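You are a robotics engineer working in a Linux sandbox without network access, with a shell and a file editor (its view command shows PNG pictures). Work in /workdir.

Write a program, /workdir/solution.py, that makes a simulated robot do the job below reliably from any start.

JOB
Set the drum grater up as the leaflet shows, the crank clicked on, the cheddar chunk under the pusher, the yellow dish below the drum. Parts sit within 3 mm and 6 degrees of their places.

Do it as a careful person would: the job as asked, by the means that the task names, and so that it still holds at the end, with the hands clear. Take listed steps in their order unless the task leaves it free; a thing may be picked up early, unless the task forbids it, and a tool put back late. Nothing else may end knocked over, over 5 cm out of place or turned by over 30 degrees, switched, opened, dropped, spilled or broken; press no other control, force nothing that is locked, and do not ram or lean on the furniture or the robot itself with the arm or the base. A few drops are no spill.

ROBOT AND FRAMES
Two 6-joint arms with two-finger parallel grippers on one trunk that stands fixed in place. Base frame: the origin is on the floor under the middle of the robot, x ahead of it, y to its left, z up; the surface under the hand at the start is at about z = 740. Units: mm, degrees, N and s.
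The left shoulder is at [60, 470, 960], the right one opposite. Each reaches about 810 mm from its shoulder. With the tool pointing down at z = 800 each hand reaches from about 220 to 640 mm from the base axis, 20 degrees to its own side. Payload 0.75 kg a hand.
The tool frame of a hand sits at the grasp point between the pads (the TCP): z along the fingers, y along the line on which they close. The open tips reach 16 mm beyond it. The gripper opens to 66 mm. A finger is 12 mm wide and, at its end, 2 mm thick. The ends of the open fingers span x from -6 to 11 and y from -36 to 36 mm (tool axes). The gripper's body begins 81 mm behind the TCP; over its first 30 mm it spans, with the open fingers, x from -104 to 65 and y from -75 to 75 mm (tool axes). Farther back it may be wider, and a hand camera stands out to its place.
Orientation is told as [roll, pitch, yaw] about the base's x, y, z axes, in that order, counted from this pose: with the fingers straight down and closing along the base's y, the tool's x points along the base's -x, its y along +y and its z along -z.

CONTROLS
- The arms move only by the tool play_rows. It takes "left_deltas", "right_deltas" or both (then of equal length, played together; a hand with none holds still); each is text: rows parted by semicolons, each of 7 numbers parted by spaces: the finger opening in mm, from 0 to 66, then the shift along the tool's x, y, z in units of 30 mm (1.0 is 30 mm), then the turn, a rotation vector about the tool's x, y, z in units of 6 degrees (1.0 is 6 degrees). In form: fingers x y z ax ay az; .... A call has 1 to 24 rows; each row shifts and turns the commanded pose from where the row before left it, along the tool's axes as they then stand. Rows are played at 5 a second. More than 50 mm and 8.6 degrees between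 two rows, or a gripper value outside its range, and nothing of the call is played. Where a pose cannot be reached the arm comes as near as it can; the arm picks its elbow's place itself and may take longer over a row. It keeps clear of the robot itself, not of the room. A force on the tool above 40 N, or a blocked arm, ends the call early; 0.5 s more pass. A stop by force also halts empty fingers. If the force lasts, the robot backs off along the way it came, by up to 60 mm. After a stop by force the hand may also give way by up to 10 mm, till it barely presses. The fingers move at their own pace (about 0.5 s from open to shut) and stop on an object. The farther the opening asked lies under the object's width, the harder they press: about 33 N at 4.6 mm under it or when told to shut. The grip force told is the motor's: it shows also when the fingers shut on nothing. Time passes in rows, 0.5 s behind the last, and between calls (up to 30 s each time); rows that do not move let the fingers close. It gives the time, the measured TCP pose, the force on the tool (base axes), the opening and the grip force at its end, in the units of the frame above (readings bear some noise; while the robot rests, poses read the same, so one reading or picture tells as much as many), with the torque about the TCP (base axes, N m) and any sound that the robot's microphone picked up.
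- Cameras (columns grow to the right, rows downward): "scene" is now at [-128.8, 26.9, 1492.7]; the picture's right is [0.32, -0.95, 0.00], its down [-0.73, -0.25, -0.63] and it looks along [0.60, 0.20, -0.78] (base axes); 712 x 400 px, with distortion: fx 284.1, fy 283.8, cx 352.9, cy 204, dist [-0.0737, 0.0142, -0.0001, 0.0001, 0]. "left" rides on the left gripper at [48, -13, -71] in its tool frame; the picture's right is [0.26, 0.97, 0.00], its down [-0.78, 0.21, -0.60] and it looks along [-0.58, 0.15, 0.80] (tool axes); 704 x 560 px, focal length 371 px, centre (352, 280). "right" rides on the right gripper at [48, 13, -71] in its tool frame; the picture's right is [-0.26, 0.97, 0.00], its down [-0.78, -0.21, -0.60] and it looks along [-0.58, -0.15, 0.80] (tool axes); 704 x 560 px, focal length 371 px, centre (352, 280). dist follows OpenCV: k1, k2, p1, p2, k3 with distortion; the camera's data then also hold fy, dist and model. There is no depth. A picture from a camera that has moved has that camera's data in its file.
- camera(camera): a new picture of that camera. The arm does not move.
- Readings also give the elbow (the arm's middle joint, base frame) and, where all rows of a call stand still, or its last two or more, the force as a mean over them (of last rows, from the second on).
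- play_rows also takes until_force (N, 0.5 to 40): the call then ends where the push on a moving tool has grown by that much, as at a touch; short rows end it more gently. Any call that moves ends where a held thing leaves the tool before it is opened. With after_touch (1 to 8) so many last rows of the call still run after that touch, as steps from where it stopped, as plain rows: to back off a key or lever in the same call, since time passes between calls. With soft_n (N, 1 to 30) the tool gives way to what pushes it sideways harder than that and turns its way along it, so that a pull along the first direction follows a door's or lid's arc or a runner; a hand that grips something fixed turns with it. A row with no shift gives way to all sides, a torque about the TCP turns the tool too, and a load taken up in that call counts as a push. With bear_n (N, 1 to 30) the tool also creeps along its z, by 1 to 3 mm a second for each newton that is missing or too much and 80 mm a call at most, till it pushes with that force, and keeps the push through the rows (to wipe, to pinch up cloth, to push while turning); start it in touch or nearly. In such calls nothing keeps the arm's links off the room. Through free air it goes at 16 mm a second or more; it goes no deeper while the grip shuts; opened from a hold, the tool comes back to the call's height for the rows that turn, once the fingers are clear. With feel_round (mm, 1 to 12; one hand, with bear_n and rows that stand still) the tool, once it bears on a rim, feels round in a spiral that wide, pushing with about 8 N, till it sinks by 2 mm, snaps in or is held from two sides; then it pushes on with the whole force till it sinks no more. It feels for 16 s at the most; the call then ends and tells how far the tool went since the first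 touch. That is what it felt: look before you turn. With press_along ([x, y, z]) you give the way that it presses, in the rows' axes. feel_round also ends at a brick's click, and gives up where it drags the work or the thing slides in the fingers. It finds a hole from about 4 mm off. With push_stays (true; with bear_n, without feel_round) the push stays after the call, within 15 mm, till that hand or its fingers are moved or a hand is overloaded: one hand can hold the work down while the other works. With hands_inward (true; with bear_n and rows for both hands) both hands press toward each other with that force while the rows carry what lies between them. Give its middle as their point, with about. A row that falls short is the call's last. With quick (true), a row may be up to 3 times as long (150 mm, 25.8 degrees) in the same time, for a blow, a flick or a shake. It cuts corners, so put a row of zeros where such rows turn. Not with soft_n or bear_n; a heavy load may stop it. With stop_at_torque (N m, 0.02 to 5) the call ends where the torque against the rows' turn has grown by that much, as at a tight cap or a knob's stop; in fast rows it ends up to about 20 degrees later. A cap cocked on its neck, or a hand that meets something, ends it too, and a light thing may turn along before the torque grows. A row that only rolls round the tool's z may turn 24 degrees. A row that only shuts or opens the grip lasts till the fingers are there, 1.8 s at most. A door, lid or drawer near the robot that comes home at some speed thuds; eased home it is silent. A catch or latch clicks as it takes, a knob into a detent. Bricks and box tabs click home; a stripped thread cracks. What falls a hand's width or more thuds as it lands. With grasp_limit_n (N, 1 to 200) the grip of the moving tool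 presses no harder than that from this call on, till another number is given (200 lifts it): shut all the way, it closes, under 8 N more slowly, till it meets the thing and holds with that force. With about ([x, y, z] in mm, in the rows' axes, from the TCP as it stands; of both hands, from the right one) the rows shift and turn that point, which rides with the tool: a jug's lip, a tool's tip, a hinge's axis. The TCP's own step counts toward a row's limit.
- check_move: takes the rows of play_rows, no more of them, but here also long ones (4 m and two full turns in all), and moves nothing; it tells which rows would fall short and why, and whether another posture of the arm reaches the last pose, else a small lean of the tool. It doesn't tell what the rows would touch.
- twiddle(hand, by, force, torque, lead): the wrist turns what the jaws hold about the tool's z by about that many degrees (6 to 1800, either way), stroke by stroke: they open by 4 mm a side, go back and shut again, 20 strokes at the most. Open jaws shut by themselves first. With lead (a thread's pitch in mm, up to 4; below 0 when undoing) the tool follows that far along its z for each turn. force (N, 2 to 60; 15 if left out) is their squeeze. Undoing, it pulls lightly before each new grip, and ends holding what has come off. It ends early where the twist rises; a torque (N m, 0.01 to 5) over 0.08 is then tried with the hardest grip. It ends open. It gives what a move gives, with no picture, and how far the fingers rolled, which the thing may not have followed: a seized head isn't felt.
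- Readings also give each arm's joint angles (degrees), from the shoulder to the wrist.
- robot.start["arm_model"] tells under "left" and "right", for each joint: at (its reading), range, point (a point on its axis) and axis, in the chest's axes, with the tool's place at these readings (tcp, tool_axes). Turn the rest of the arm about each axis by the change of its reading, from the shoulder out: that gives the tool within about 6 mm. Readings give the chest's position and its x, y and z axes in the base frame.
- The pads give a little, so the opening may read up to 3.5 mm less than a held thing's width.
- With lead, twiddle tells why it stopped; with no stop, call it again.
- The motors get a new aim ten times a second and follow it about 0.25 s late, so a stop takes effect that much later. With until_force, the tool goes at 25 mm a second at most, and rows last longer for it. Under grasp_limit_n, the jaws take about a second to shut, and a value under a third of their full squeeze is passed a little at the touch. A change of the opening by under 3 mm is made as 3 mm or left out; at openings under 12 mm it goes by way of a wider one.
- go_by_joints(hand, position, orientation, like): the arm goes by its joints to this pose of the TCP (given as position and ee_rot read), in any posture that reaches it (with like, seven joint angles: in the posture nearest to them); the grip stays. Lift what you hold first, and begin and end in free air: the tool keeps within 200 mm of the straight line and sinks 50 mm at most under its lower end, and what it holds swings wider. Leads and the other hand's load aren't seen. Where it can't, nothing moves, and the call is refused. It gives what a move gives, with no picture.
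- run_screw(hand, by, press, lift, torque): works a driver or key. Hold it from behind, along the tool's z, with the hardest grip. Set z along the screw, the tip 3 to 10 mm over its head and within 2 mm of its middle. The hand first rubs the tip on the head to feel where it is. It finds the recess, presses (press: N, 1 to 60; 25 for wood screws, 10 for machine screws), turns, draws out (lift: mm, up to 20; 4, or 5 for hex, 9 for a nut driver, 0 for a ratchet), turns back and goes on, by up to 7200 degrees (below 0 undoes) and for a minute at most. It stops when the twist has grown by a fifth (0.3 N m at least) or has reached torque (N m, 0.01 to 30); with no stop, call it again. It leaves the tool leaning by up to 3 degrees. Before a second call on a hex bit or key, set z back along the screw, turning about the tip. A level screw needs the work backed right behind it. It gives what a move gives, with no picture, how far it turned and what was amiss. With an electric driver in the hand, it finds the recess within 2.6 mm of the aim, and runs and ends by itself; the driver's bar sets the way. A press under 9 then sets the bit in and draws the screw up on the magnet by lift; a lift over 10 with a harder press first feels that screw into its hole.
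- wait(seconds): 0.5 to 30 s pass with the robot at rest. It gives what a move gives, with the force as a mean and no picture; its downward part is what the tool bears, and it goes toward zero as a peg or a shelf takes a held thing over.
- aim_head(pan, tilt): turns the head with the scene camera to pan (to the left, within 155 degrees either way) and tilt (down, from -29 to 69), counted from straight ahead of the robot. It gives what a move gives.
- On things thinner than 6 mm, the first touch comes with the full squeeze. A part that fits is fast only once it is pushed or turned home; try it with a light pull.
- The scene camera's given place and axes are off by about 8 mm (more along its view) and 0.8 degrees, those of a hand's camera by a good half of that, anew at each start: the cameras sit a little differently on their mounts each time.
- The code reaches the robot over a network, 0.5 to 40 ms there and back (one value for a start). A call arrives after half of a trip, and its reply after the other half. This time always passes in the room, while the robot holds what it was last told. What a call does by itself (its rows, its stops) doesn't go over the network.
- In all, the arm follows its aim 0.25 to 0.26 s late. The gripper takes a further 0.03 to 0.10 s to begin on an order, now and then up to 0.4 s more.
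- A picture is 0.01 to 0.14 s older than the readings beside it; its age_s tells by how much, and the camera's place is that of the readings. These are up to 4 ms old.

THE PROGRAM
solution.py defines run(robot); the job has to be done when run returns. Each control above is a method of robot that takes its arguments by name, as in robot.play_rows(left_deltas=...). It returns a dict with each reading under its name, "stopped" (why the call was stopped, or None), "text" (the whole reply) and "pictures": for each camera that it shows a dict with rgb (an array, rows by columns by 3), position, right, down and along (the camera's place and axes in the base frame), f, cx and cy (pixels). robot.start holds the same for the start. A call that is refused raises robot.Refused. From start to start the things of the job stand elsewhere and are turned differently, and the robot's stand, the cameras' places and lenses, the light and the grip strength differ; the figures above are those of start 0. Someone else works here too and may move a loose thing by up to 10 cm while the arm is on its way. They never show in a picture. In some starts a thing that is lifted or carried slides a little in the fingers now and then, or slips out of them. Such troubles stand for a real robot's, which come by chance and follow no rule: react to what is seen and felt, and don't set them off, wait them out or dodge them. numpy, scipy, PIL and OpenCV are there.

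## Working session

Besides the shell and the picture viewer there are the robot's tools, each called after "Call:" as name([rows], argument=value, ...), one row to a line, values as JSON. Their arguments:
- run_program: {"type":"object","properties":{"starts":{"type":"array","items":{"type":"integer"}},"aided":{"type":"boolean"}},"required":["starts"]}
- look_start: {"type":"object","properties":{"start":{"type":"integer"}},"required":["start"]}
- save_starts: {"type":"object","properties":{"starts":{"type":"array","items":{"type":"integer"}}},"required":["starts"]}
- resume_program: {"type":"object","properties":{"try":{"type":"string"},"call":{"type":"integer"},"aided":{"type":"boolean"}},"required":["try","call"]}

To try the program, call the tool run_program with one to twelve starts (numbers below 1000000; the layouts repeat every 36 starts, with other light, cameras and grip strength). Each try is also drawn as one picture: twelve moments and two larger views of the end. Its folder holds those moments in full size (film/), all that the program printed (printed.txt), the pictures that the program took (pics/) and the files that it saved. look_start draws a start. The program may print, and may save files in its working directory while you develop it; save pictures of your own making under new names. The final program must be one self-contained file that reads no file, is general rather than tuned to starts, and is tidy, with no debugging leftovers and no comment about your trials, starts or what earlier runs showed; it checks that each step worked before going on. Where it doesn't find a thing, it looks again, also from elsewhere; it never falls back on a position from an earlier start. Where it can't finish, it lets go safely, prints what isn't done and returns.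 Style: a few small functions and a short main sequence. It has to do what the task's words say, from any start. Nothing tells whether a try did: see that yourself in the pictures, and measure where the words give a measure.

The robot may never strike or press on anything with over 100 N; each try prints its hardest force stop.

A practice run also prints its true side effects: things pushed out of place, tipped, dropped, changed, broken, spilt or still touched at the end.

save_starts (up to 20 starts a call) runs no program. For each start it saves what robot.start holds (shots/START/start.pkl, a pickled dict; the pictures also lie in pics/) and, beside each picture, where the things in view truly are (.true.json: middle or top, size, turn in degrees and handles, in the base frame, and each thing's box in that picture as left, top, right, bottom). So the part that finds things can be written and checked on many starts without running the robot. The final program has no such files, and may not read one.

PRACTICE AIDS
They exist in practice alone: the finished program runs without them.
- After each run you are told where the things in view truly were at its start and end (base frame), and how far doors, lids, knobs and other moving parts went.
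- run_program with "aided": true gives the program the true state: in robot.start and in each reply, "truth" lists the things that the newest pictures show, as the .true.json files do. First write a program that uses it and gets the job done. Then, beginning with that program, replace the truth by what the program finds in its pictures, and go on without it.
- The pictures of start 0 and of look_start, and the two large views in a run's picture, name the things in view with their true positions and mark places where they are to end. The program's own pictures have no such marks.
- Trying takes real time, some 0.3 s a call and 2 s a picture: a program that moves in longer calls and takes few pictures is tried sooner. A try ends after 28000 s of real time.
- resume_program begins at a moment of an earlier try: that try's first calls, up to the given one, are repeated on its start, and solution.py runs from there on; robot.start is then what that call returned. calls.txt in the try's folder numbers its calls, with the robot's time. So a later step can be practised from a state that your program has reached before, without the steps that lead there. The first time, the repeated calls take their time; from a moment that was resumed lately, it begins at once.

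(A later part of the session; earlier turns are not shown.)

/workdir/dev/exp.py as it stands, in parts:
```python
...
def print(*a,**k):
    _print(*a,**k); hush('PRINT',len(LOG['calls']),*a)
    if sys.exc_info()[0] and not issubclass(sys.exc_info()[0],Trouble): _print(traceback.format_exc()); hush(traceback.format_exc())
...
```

View /workdir/v/a.png

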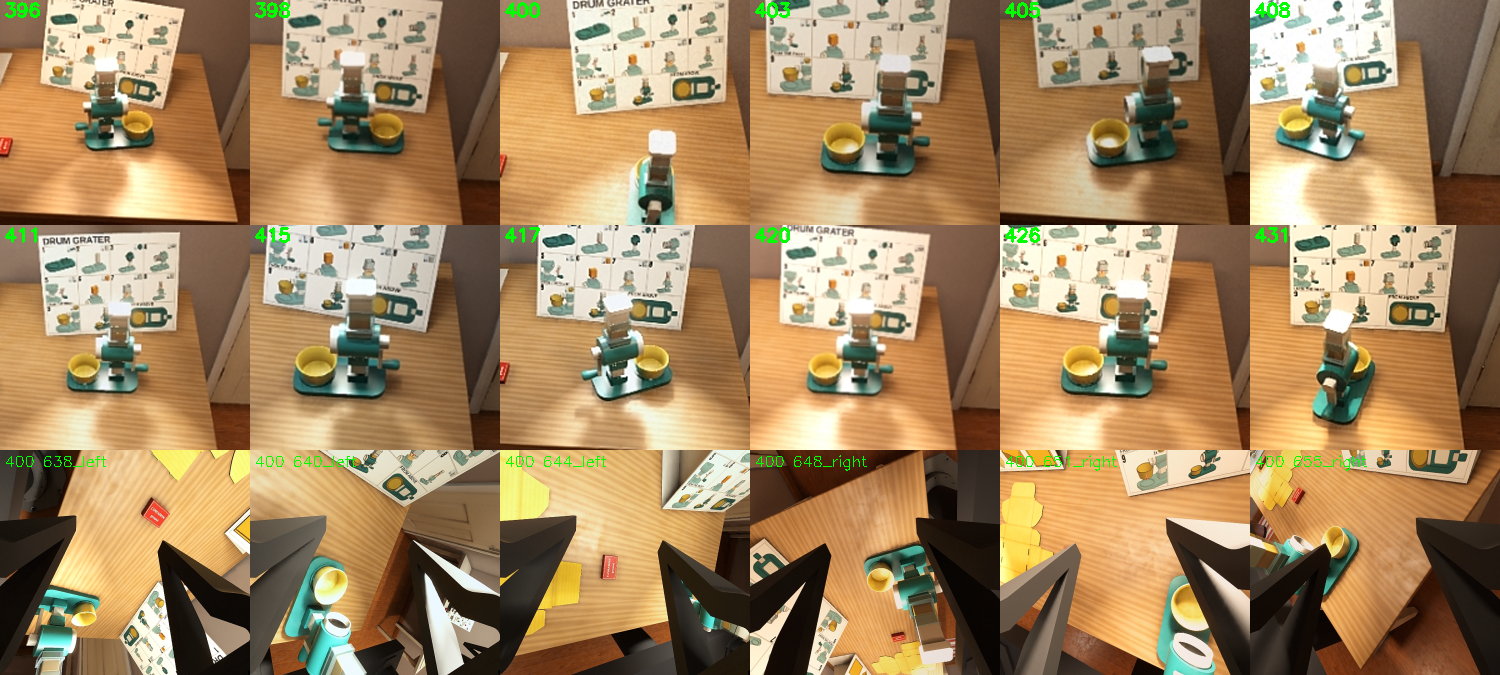

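```bash
cd /workdir && cmp solution.py old/solution_final_d.py && echo same && wc -l solution.py && python3 lint.py; ls; ls -d */065* 065* 2>/dev/null | head -20; cat sheetp.py
```

```text
same
2445 solution.py
long route 30
unused run 2440
lines 2446 >120: 0 >128: []
comments: [" mean and spread of a picture's tones, counted from those of the table", 'p < self.seat.depth - 2 and attempt:  # on the square shaft, but askew']
D.pkl
OB.pkl
W.pkl
__pycache__
ba.py
build.sh
d0.txt
d1.txt
dev
devarm.py
devlib.py
devmesh.py
devmodels.py
drops.py
dry.py
drydbg.py
ed.py
edge.py
edge2.py
edge3.py
edge4.py
eq.py
fing.py
fitdev.py
fr.py
kin.py
lib.py
lint.py
meas.py
mem.py
mem2.py
mkworlds.py
old
ov.py
par.json
pics
press.py
press2.py
pt.py
q.py
res.sh
rt.py
runs
say.py
sheetp.py
shots
show.py
solution.py
src
st1.py
st2.py
start0
stops.py
stuck_plan_transfer.pkl
sv.py
sv2.py
sv3.py
t.py
t2.py
t3.py
tab.py
up.py
v
runs/065_start396
runs/065_start398
runs/065_start400
runs/065_start403
runs/065_start405
runs/065_start408
runs/065_start411
runs/065_start415
runs/065_start417
runs/065_start420
runs/065_start426
runs/065_start431
import sys,cv2,glob,numpy as np
r=sys.argv[1]; ns=sys.argv[2].split(','); cols=int(sys.argv[3]); w=int(sys.argv[4]); ims=[]
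for n in ns:
    f=glob.glob(f'runs/{r}/pics/{int(n):03d}_*.png')[0]; im=cv2.imread(f); h=int(w*560/704); im=cv2.resize(im,(w,h),interpolation=cv2.INTER_AREA)
    cv2.putText(im,f.split('/')[-1][:-4],(4,14),0,.5,(0,255,0),1,cv2.LINE_AA); ims.append(im)
while len(ims)%cols: ims.append(ims[0]*0)
cv2.imwrite('v/a.png',np.vstack([np.hstack(ims[i:i+cols]) for i in range(0,len(ims),cols)]))
```

```bash
cd /workdir && cat runs/065_start417/printed.txt | cut -c1-220; sed -n 320,332p runs/065_start417/calls.txt | cut -c1-260; ls runs/065_start417/pics | tail -60 | head -40 | tr '\n' ' '; python3 sheetp.py 065_start417 363,364,366,371,375 5 380; grep -n "comments\|# " solution.py | head
```

```text
Looking again: the drum is not where it was.
Looking again: stopped in row 6 (right hand): the held thing left the tool; the commanded pose is now the measured one.
Looking again: something holds up the right hand.
320 768.0 s play_rows
321 768.0 s camera
322 770.0 s play_rows
323 771.7 s play_rows
324 772.8 s play_rows
325 775.1 s play_rows
326 775.2 s camera
327 780.7 s play_rows
328 782.0 s play_rows
329 783.0 s aim_head
330 783.0 s camera
331 786.9 s play_rows
332 786.9 s camera
659_right.json 659_right.png 664_right.json 664_right.png 666_right.json 666_right.png 672_right.json 672_right.png 675_right.json 675_right.png 678_left.json 678_left.png 679_right.json 679_right.png 688_right.json 688_right.png 691_left.json 691_left.png 692_right.json 692_right.png 696_right.json 696_right.png 698_right.json 698_right.png 705_right.json 705_right.png 710_right.json 710_right.png 713_right.json 713_right.png 717_left.json 717_left.png 718_right.json 718_right.png 726_right.json 726_right.png 728_left.json 728_left.png 729_right.json 729_right.png 34:# ----------------------------------------------------------------------------------------------------------------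 poses
95:# ----------------------------------------------------------------------------------------------------------- kinematics
156:# --------------------------------------------------------------------------------------------------------------- shapes
254:# ---------------------------------------------------------------------------------------------------------------- parts
417:# --------------------------------------------------------------------------------------------------------------- belief
510:# --------------------------------------------------------------------------------------------------------------- vision
671:# ---------------------------------------------------------------------------------------------------------------- world
917:# -------------------------------------------------------------------------------------------------------------- finding
919:COLOURS = {  # mean and spread of a picture's tones, counted from those of the table
1226:# ------------------------------------------------------------------------------------------------------------- planning
```

View /workdir/v/a.png

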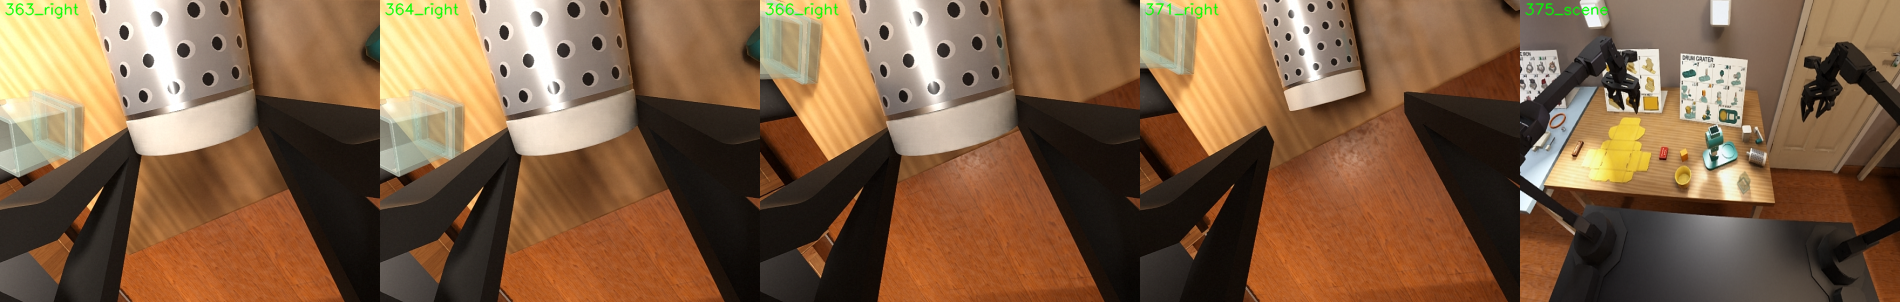

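```bash
cd /workdir && grep -n "holds up" solution.py; n=$(grep -n "holds up" solution.py | head -1 | cut -d: -f1); sed -n "$((n-32)),$((n+14))p" solution.py; sed -n 305,332p runs/065_start417/calls.txt; ls runs/065_start417; ls runs/065_start417/pics | grep png | awk -F_ '$1>=355 && $1<=385' | tr '\n' ' '
```

```text
1638:            raise Trouble(f"something holds up the {side} hand")
            self.world.frames["scene camera"].rest = axes(shot["right"], shot["down"], shot["along"], shot["position"])
        self.newest = Picture(f"{camera} camera", shot, self.world.joints, self.world.gaps)
        return self.newest

    def play(self, rows, **options):
        """Plays rows for one or both arms."""
        for first in range(0, len(next(iter(rows.values()))), 24):
            texts = {f"{side}_deltas": ";".join(lines[first:first + 24]) for side, lines in rows.items()}
            try:
                self.read(self.robot.play_rows(**texts, **options))
                fault = self.reply["stopped"] or ("out of reach" in self.reply["text"] and "a pose is out of reach")
            except self.robot.Refused as refusal:
                fault = refusal
            if fault:
                for side in rows:
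                    self.arms[side].start_at(self.world.joints[side])
                raise Trouble(fault)

    def follow(self, side, path, free=True):
        """Goes along the postures and stops; in free air, what the arm then falls short is made up by the next move."""
        arm = self.arms[side]
        self.play({side: [arm.row(q) for q in (*path, path[-1], path[-1])] + [arm.row(path[-1], relax=True)]})
        if free:
            arm.rest_at(self.world.joints[side])
            self.check_free(side)

    def check_free(self, side):
        """Eases off a hand that stays far behind its command, before it presses hard on what is in its way."""
        arm = self.arms[side]
        if apart(arm.aim, arm.told)[0] > 22:
            arm.aim = arm.told
            self.play({side: [arm.row(arm.goal, relax=True) for _ in range(4)]})
            raise Trouble(f"something holds up the {side} hand")

    def travel(self, side, goal):
        gap = self.world.gaps[side] if self.world.held_by(side) else max(self.world.gaps[side], self.arms[side].opening)
        self.follow(side, spaced(route(self.world, side, goal, gap)))

    def line(self, side, tool, step):
        """Postures on the straight way from where an arm is told to be to a tool pose."""
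        start = self.world.tool_at(side, self.arms[side].goal)
        distance, angle = apart(start, tool)
        count = int(max(distance, 3 * angle) / step) + 1
        path = self.world.joints_for(side, between(start, tool, np.arange(1, count + 1) / count))
        if joint_room(path).min() < min(-3, joint_room(self.arms[side].goal) - 1):
            raise Trouble(f"the {side} arm cannot reach")
        return path
305 742.8 s play_rows
306 742.8 s camera
307 745.4 s play_rows
308 745.4 s camera
309 745.6 s camera
310 747.8 s play_rows
311 749.3 s play_rows
312 750.7 s play_rows
313 752.0 s play_rows
314 752.0 s camera
315 757.8 s play_rows
316 762.1 s play_rows
317 765.5 s play_rows
318 765.5 s camera
319 765.7 s camera
320 768.0 s play_rows
321 768.0 s camera
322 770.0 s play_rows
323 771.7 s play_rows
324 772.8 s play_rows
325 775.1 s play_rows
326 775.2 s camera
327 780.7 s play_rows
328 782.0 s play_rows
329 783.0 s aim_head
330 783.0 s camera
331 786.9 s play_rows
332 786.9 s camera
calls.txt
film
film.png
pics
printed.txt
solution.py
359_right.png 363_right.png 364_right.png 366_right.png 371_right.png 375_scene.png 377_left.png 379_left.png 383_left.png 
```

```bash
cd /workdir && sed -n 1,33p solution.py; echo ...; sed -n 2370,2445p solution.py; grep -n "open(\|print(\|pickle\|truth\|imwrite\|np.load\|np.save" solution.py
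```

```text
"""Assembles the drum grater in the leaflet's order.

The parts are found by fitting their shapes to the pictures. One Kalman filter holds their poses together with the
errors of the arms and cameras, so that every picture also calibrates the robot. Lengths are in mm, angles in degrees.
"""
from collections import Counter
from contextlib import suppress
from copy import deepcopy
from dataclasses import dataclass, field, replace
from functools import cache, cached_property

import cv2
import numpy as np
from numpy.linalg import inv, norm, solve
from scipy.ndimage import distance_transform_edt
from scipy.spatial import ConvexHull, cKDTree
from scipy.spatial.distance import cdist
from scipy.spatial.transform import Rotation

TABLE = 740.0
OPEN = 66.0
SIDES = {"left": 1, "right": -1}
RANDOM = np.random.default_rng(0)


class Trouble(Exception):
    """A step did not go as planned."""


class Stuck(Trouble):
    """No plan was found for a step."""


...
    if first_grasps(world, name, Obstacles(world, [name]), None)[1].min() < np.inf:
        names = neighbours(world, [MIDDLE, stack_on(base)[name][:3, 3]], [name])
        names.sort(key=lambda part: distance_to(world, part, hand) > 10)
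    else:
        names = neighbours(world, [world.points(name, 50).mean(0)], [name])
    names += [name] * (name in world.loose)
    return make_room(rig, grater_room(base) + hand, [part for part in names if part not in moved])


def finished(world):
    return not world.undone and abs(crank_angle(world)) < 4.5


def assemble(rig):
    """Takes the leaflet's steps that are left, in their order."""
    world, moved = rig.world, []
    if not world.undone:
        return hang_crank(rig)
    for _ in range(24):
        if not world.undone:
            return
        name = world.undone[0]
        try:
            STEPS.get(name, fit)(rig, name)
            moved = []
        except Stuck:
            if rig.grasps:
                raise
            if not world.sits(name):
                moved.append(clear_for(rig, name, moved))
    raise Trouble("the steps do not come to an end")


# ----------------------------------------------------------------------------------------------------------------- main

MISHAPS = (Trouble, ValueError, LookupError)


def give_up(rig):
    """Lets go of whatever the hands hold, takes them clear and tells what is not done."""
    with suppress(*MISHAPS):
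        empty_hands(rig)
    for side in SIDES:
        with suppress(*MISHAPS):
            park(rig, side)
    print("Not done:", ", ".join(rig.world.undone) or "the crank does not hang straight down")


def set_up_grater(rig):
    """Looks the table over and does what is left to do, till a look shows the job done; gives whether it did."""
    mishaps = Counter()
    for _ in range(24):
        try:
            empty_hands(rig)
            survey(rig)
            if finished(rig.world):
                return True
            if not rig.world.sits("column"):
                prepare(rig)
            assemble(rig)
        except MISHAPS as mishap:
            print(f"Looking again: {mishap}.")
            rig.world.failed_grasps += rig.last_pinch
            rig.last_pinch = []
            mishaps[str(mishap), len(rig.world.undone)] += 1
            if max(mishaps.values()) > 5:
                break
    return False


def run(robot):
    rig = Rig(robot)
    for side in SIDES:
        rig.world.calibrate_mount(side, rig.picture(side, robot.start["pictures"][side]))
    if not set_up_grater(rig):
        give_up(rig)
2415:    print("Not done:", ", ".join(rig.world.undone) or "the crank does not hang straight down")
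2431:            print(f"Looking again: {mishap}.")
```

```bash
cd /workdir && cmp solution.py old/solution_final_d.py && echo "final is saved" && cat > solution.py <<'EOF'
def run(robot):
    print(robot.start["text"][:1500])
    for camera in ("right", "left", "scene"):
        robot.camera(camera=camera)
    print(robot.wait(seconds=1)["text"][:900])
    robot.aim_head(pan=-35, tilt=30)
    robot.camera(camera="scene")
EOF
```

```text
final is saved
```

Call:
resume_program(try="065_start417", call=327)

```text
start 417: the program ran to its end; ended at 784 s after 6 calls; force stops 0; side effects: none; picture: runs/066_start417/film.png
truly, at the start (base frame, mm): grater base middle [491.0, -21.0, 760.0], turned 113.0 degrees; grater column middle [433.0, -187.0, 777.0], turned -99.0 degrees; grater housing middle [582.0, 208.0, 790.0], turned -45.0 degrees; shredding drum middle [325.0, -50.0, 795.0], turned -55.0 degrees; cheddar chunk middle [470.0, 191.0, 761.0], turned -60.0 degrees; feed chute middle [349.0, -148.0, 770.0], turned 36.0 degrees; food pusher middle [599.0, -179.0, 773.0], turned -84.0 degrees; yellow dish middle [357.0, 177.0, 761.0], turned -114.0 degrees; grater crank middle [614.0, -261.0, 752.0], turned -163.0 degrees; cinnamon tin middle [485.0, 320.0, 748.0], turned 0.0 degrees; yellow mailer right inner wall middle [441.0, 427.0, 741.0], turned to 0.0 degrees (shut 90.0, open 0.0); yellow mailer right wall top middle [441.0, 459.0, 741.0], turned to 0.0 degrees (shut 90.0, open 0.0); yellow mailer right front ear middle [358.0, 501.0, 741.0], turned to -0.0 degrees (shut 90.0, open 0.0); yellow mailer right outer wall middle [441.0, 492.0, 741.0], turned to -0.0 degrees (shut 90.0, open 0.0)
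truly, at the end (base frame, mm): grater base middle [491.0, -21.0, 760.0], turned 113.0 degrees; grater column middle [475.0, 16.0, 793.0], turned -68.0 degrees; grater housing middle [475.0, 17.0, 861.0], turned 112.0 degrees; shredding drum middle [480.0, -226.0, 768.0], turned -16.0 degrees; cheddar chunk middle [470.0, 191.0, 761.0], turned -60.0 degrees; feed chute middle [349.0, -148.0, 770.0], turned 36.0 degrees; food pusher middle [599.0, -179.0, 773.0], turned -84.0 degrees; yellow dish middle [357.0, 177.0, 761.0], turned -114.0 degrees; grater crank middle [616.0, -252.0, 752.0], turned -158.0 degrees; yellow mailer right inner wall middle [441.0, 427.0, 741.0], turned to 0.0 degrees (shut 90.0, open 0.0); cinnamon tin middle [485.0, 320.0, 748.0], turned 0.0 degrees; yellow mailer right wall top middle [441.0, 459.0, 741.0], turned to 0.0 degrees (shut 90.0, open 0.0); yellow mailer right outer wall middle [441.0, 492.0, 741.0], turned to -0.0 degrees (shut 90.0, open 0.0); yellow mailer right front ear middle [358.0, 501.0, 741.0], turned to -0.0 degrees (shut 90.0, open 0.0); yellow mailer right back ear middle [523.0, 501.0, 741.0], turned to 0.0 degrees (shut 90.0, open 0.0); yellow mailer front wall middle [357.0, 610.0, 741.0], turned to 0.0 degrees (shut 90.0, open 0.0)
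truly, parts that move: yellow mailer right inner wall turns from 90 (shut) to 0 (open) degrees: 0 at the start, 0 to 0 on the way, 0 at the end; yellow mailer right wall top turns from 90 (shut) to 0 (open) degrees: 0 at the start, 0 to 0 on the way, 0 at the end; yellow mailer right front ear turns from 90 (shut) to 0 (open) degrees: -0 at the start, -0 to -0 on the way, -0 at the end; yellow mailer right outer wall turns from 90 (shut) to 0 (open) degrees: -0 at the start, -0 to -0 on the way, -0 at the end; yellow mailer right back ear turns from 90 (shut) to 0 (open) degrees: 0 at the start, 0 to 0 on the way, 0 at the end; yellow mailer front wall turns from 90 (shut) to 0 (open) degrees: 0 at the start, 0 to 0 on the way, 0 at the end; yellow mailer right lid wing turns from 90 (shut) to 0 (open) degrees: 0 at the start, 0 to 0 on the way, 0 at the end
t: 780.7
left_position: [397.1, 378.7, 1068.6]
left_ee_rot: [0.1, -5.3, -14.8]
left_force: [-0.7, 0.1, 0.2]
left_wrist_torque: [0.02, -0.07, 0.02]
left_finger_gap: 65.4
left_grip_force: 0.1
left_joint angles: [15.3, -5.4, 0.0, 94.8, -0.2, 85.3, 0.5]
left_elbow: [90.1, 462.1, 1264.0]
right_position: [403.3, -379.3, 1069.4]
right_ee_rot: [1.2, -5.0, 11.9]
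right_force: [9.0, 2.0, 5.3]
right_wrist_torque: [0.04, 0.11, -0.11]
right_finger_gap: 65.9
right_grip_force: 0.0
right_joint angles: [14.2, -4.1, 0.0, 93.2, 1.0, 85.9, 2.2]
right_elbow: [96.9, -460.9, 1264.0]
right joints allow a turn about the tool's z of: [170.0, -170.0]
chest position: [-0.1, -0.0, 960.1]
chest axes: [[1.0, 0.0, 0.0], [0.0, 1.0, 0.0], [0.0, 0.0, 1.0]]
head pan, tilt: [3.9, 49.9]
t: 782.3
left_position: [397.1, 378.7, 1068.6]
left_ee_rot: [0.1, -5.3, -14.8]
left_force: [0.0, -0.6, 0.0]
left_mean force: [-0.25, -0.22, -0.46]
left_wrist_torque: [0.02, -0.07, 0.04]
left_finger_gap: 65.4
left_grip_force: 0.2
left_joint angles: [15.2, -5.4, 0.0, 94.8, -0.2, 85.3, 0.5]
left_elbow: [90.1, 462.1, 1264.0]
right_position: [402.9, -379.0, 1068.9]
right_ee_rot: [1.0, -4.9, 12.3]
right_force: [8.5, 1.1, 3.6]
right_mean force: [8.7, 1.55, 3.85]
right_wrist_torque: [0.05, 0.14, -0.12]
right_finger_gap: 65.9
right_grip_force: 0.0
right_joint angles: [14.4, -4.2, 0.0, 93.4, 0.9, 85.9, 2.0]
right_elbow: [96.1, -461.1, 1264.2]
chest position: [-0.1, -0.0, 960.1]
chest axes: [[1.0, 0.0, 0.0], [0.0, 1.0, 0.0], [0.0, 0.0, 1.0]]
head pan, tilt: [3.9, 49.9]
```

```bash
cd /workdir && cp old/solution_final_d.py solution.py && cmp solution.py runs/065_start417/solution.py && echo "restored, same as tried"; d=$(ls -dt runs/* | head -1); echo $d; cat $d/printed.txt; ls $d/pics | tail
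```

```text
restored, same as tried
runs/066_start417
t: 780.7
left_position: [397.1, 378.7, 1068.6]
left_ee_rot: [0.1, -5.3, -14.8]
left_force: [-0.7, 0.1, 0.2]
left_wrist_torque: [0.02, -0.07, 0.02]
left_finger_gap: 65.4
left_grip_force: 0.1
left_joint angles: [15.3, -5.4, 0.0, 94.8, -0.2, 85.3, 0.5]
left_elbow: [90.1, 462.1, 1264.0]
right_position: [403.3, -379.3, 1069.4]
right_ee_rot: [1.2, -5.0, 11.9]
right_force: [9.0, 2.0, 5.3]
right_wrist_torque: [0.04, 0.11, -0.11]
right_finger_gap: 65.9
right_grip_force: 0.0
right_joint angles: [14.2, -4.1, 0.0, 93.2, 1.0, 85.9, 2.2]
right_elbow: [96.9, -460.9, 1264.0]
right joints allow a turn about the tool's z of: [170.0, -170.0]
chest position: [-0.1, -0.0, 960.1]
chest axes: [[1.0, 0.0, 0.0], [0.0, 1.0, 0.0], [0.0, 0.0, 1.0]]
head pan, tilt: [3.9, 49.9]
t: 782.3
left_position: [397.1, 378.7, 1068.6]
left_ee_rot: [0.1, -5.3, -14.8]
left_force: [0.0, -0.6, 0.0]
left_mean force: [-0.25, -0.22, -0.46]
left_wrist_torque: [0.02, -0.07, 0.04]
left_finger_gap: 65.4
left_grip_force: 0.2
left_joint angles: [15.2, -5.4, 0.0, 94.8, -0.2, 85.3, 0.5]
left_elbow: [90.1, 462.1, 1264.0]
right_position: [402.9, -379.0, 1068.9]
right_ee_rot: [1.0, -4.9, 12.3]
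right_force: [8.5, 1.1, 3.6]
right_mean force: [8.7, 1.55, 3.85]
right_wrist_torque: [0.05, 0.14, -0.12]
right_finger_gap: 65.9
right_grip_force: 0.0
right_joint angles: [14.4, -4.2, 0.0, 93.4, 0.9, 85.9, 2.0]
right_elbow: [96.1, -461.1, 1264.2]
chest position: [-0.1, -0.0, 960.1]
chest axes: [[1.0, 0.0, 0.0], [0.0, 1.0, 0.0], [0.0, 0.0, 1.0]]
head pan, tilt: [3.9, 49.9]
375_right.json
375_right.png
376_left.json
376_left.png
377_scene.json
377_scene.png
380_scene.json
380_scene.png
```

```bash
cd /workdir && python3 sheetp.py 066_start417 375,377,380 3 600
```

```text
(no output)
```

View /workdir/v/a.png

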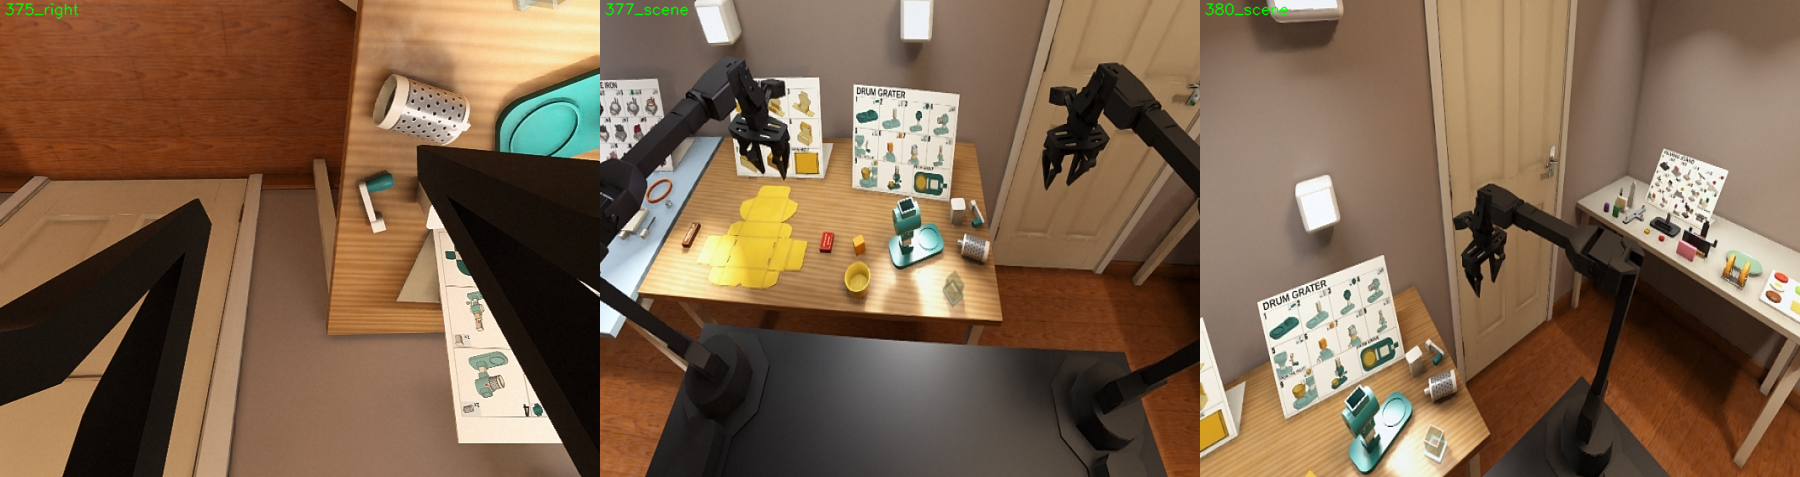

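```bash
cd /workdir && for d in runs/064_* runs/065_*; do cmp -s solution.py $d/solution.py && echo -n "same " || echo -n "DIFF:$d "; done; echo; python3 -m py_compile solution.py && echo compiles; grep -l "Not done" runs/064_*/printed.txt runs/065_*/printed.txt | wc -l
```

```text
same same same same same same same same same same same same same same same same same same same same same same same same 
compiles
0
```

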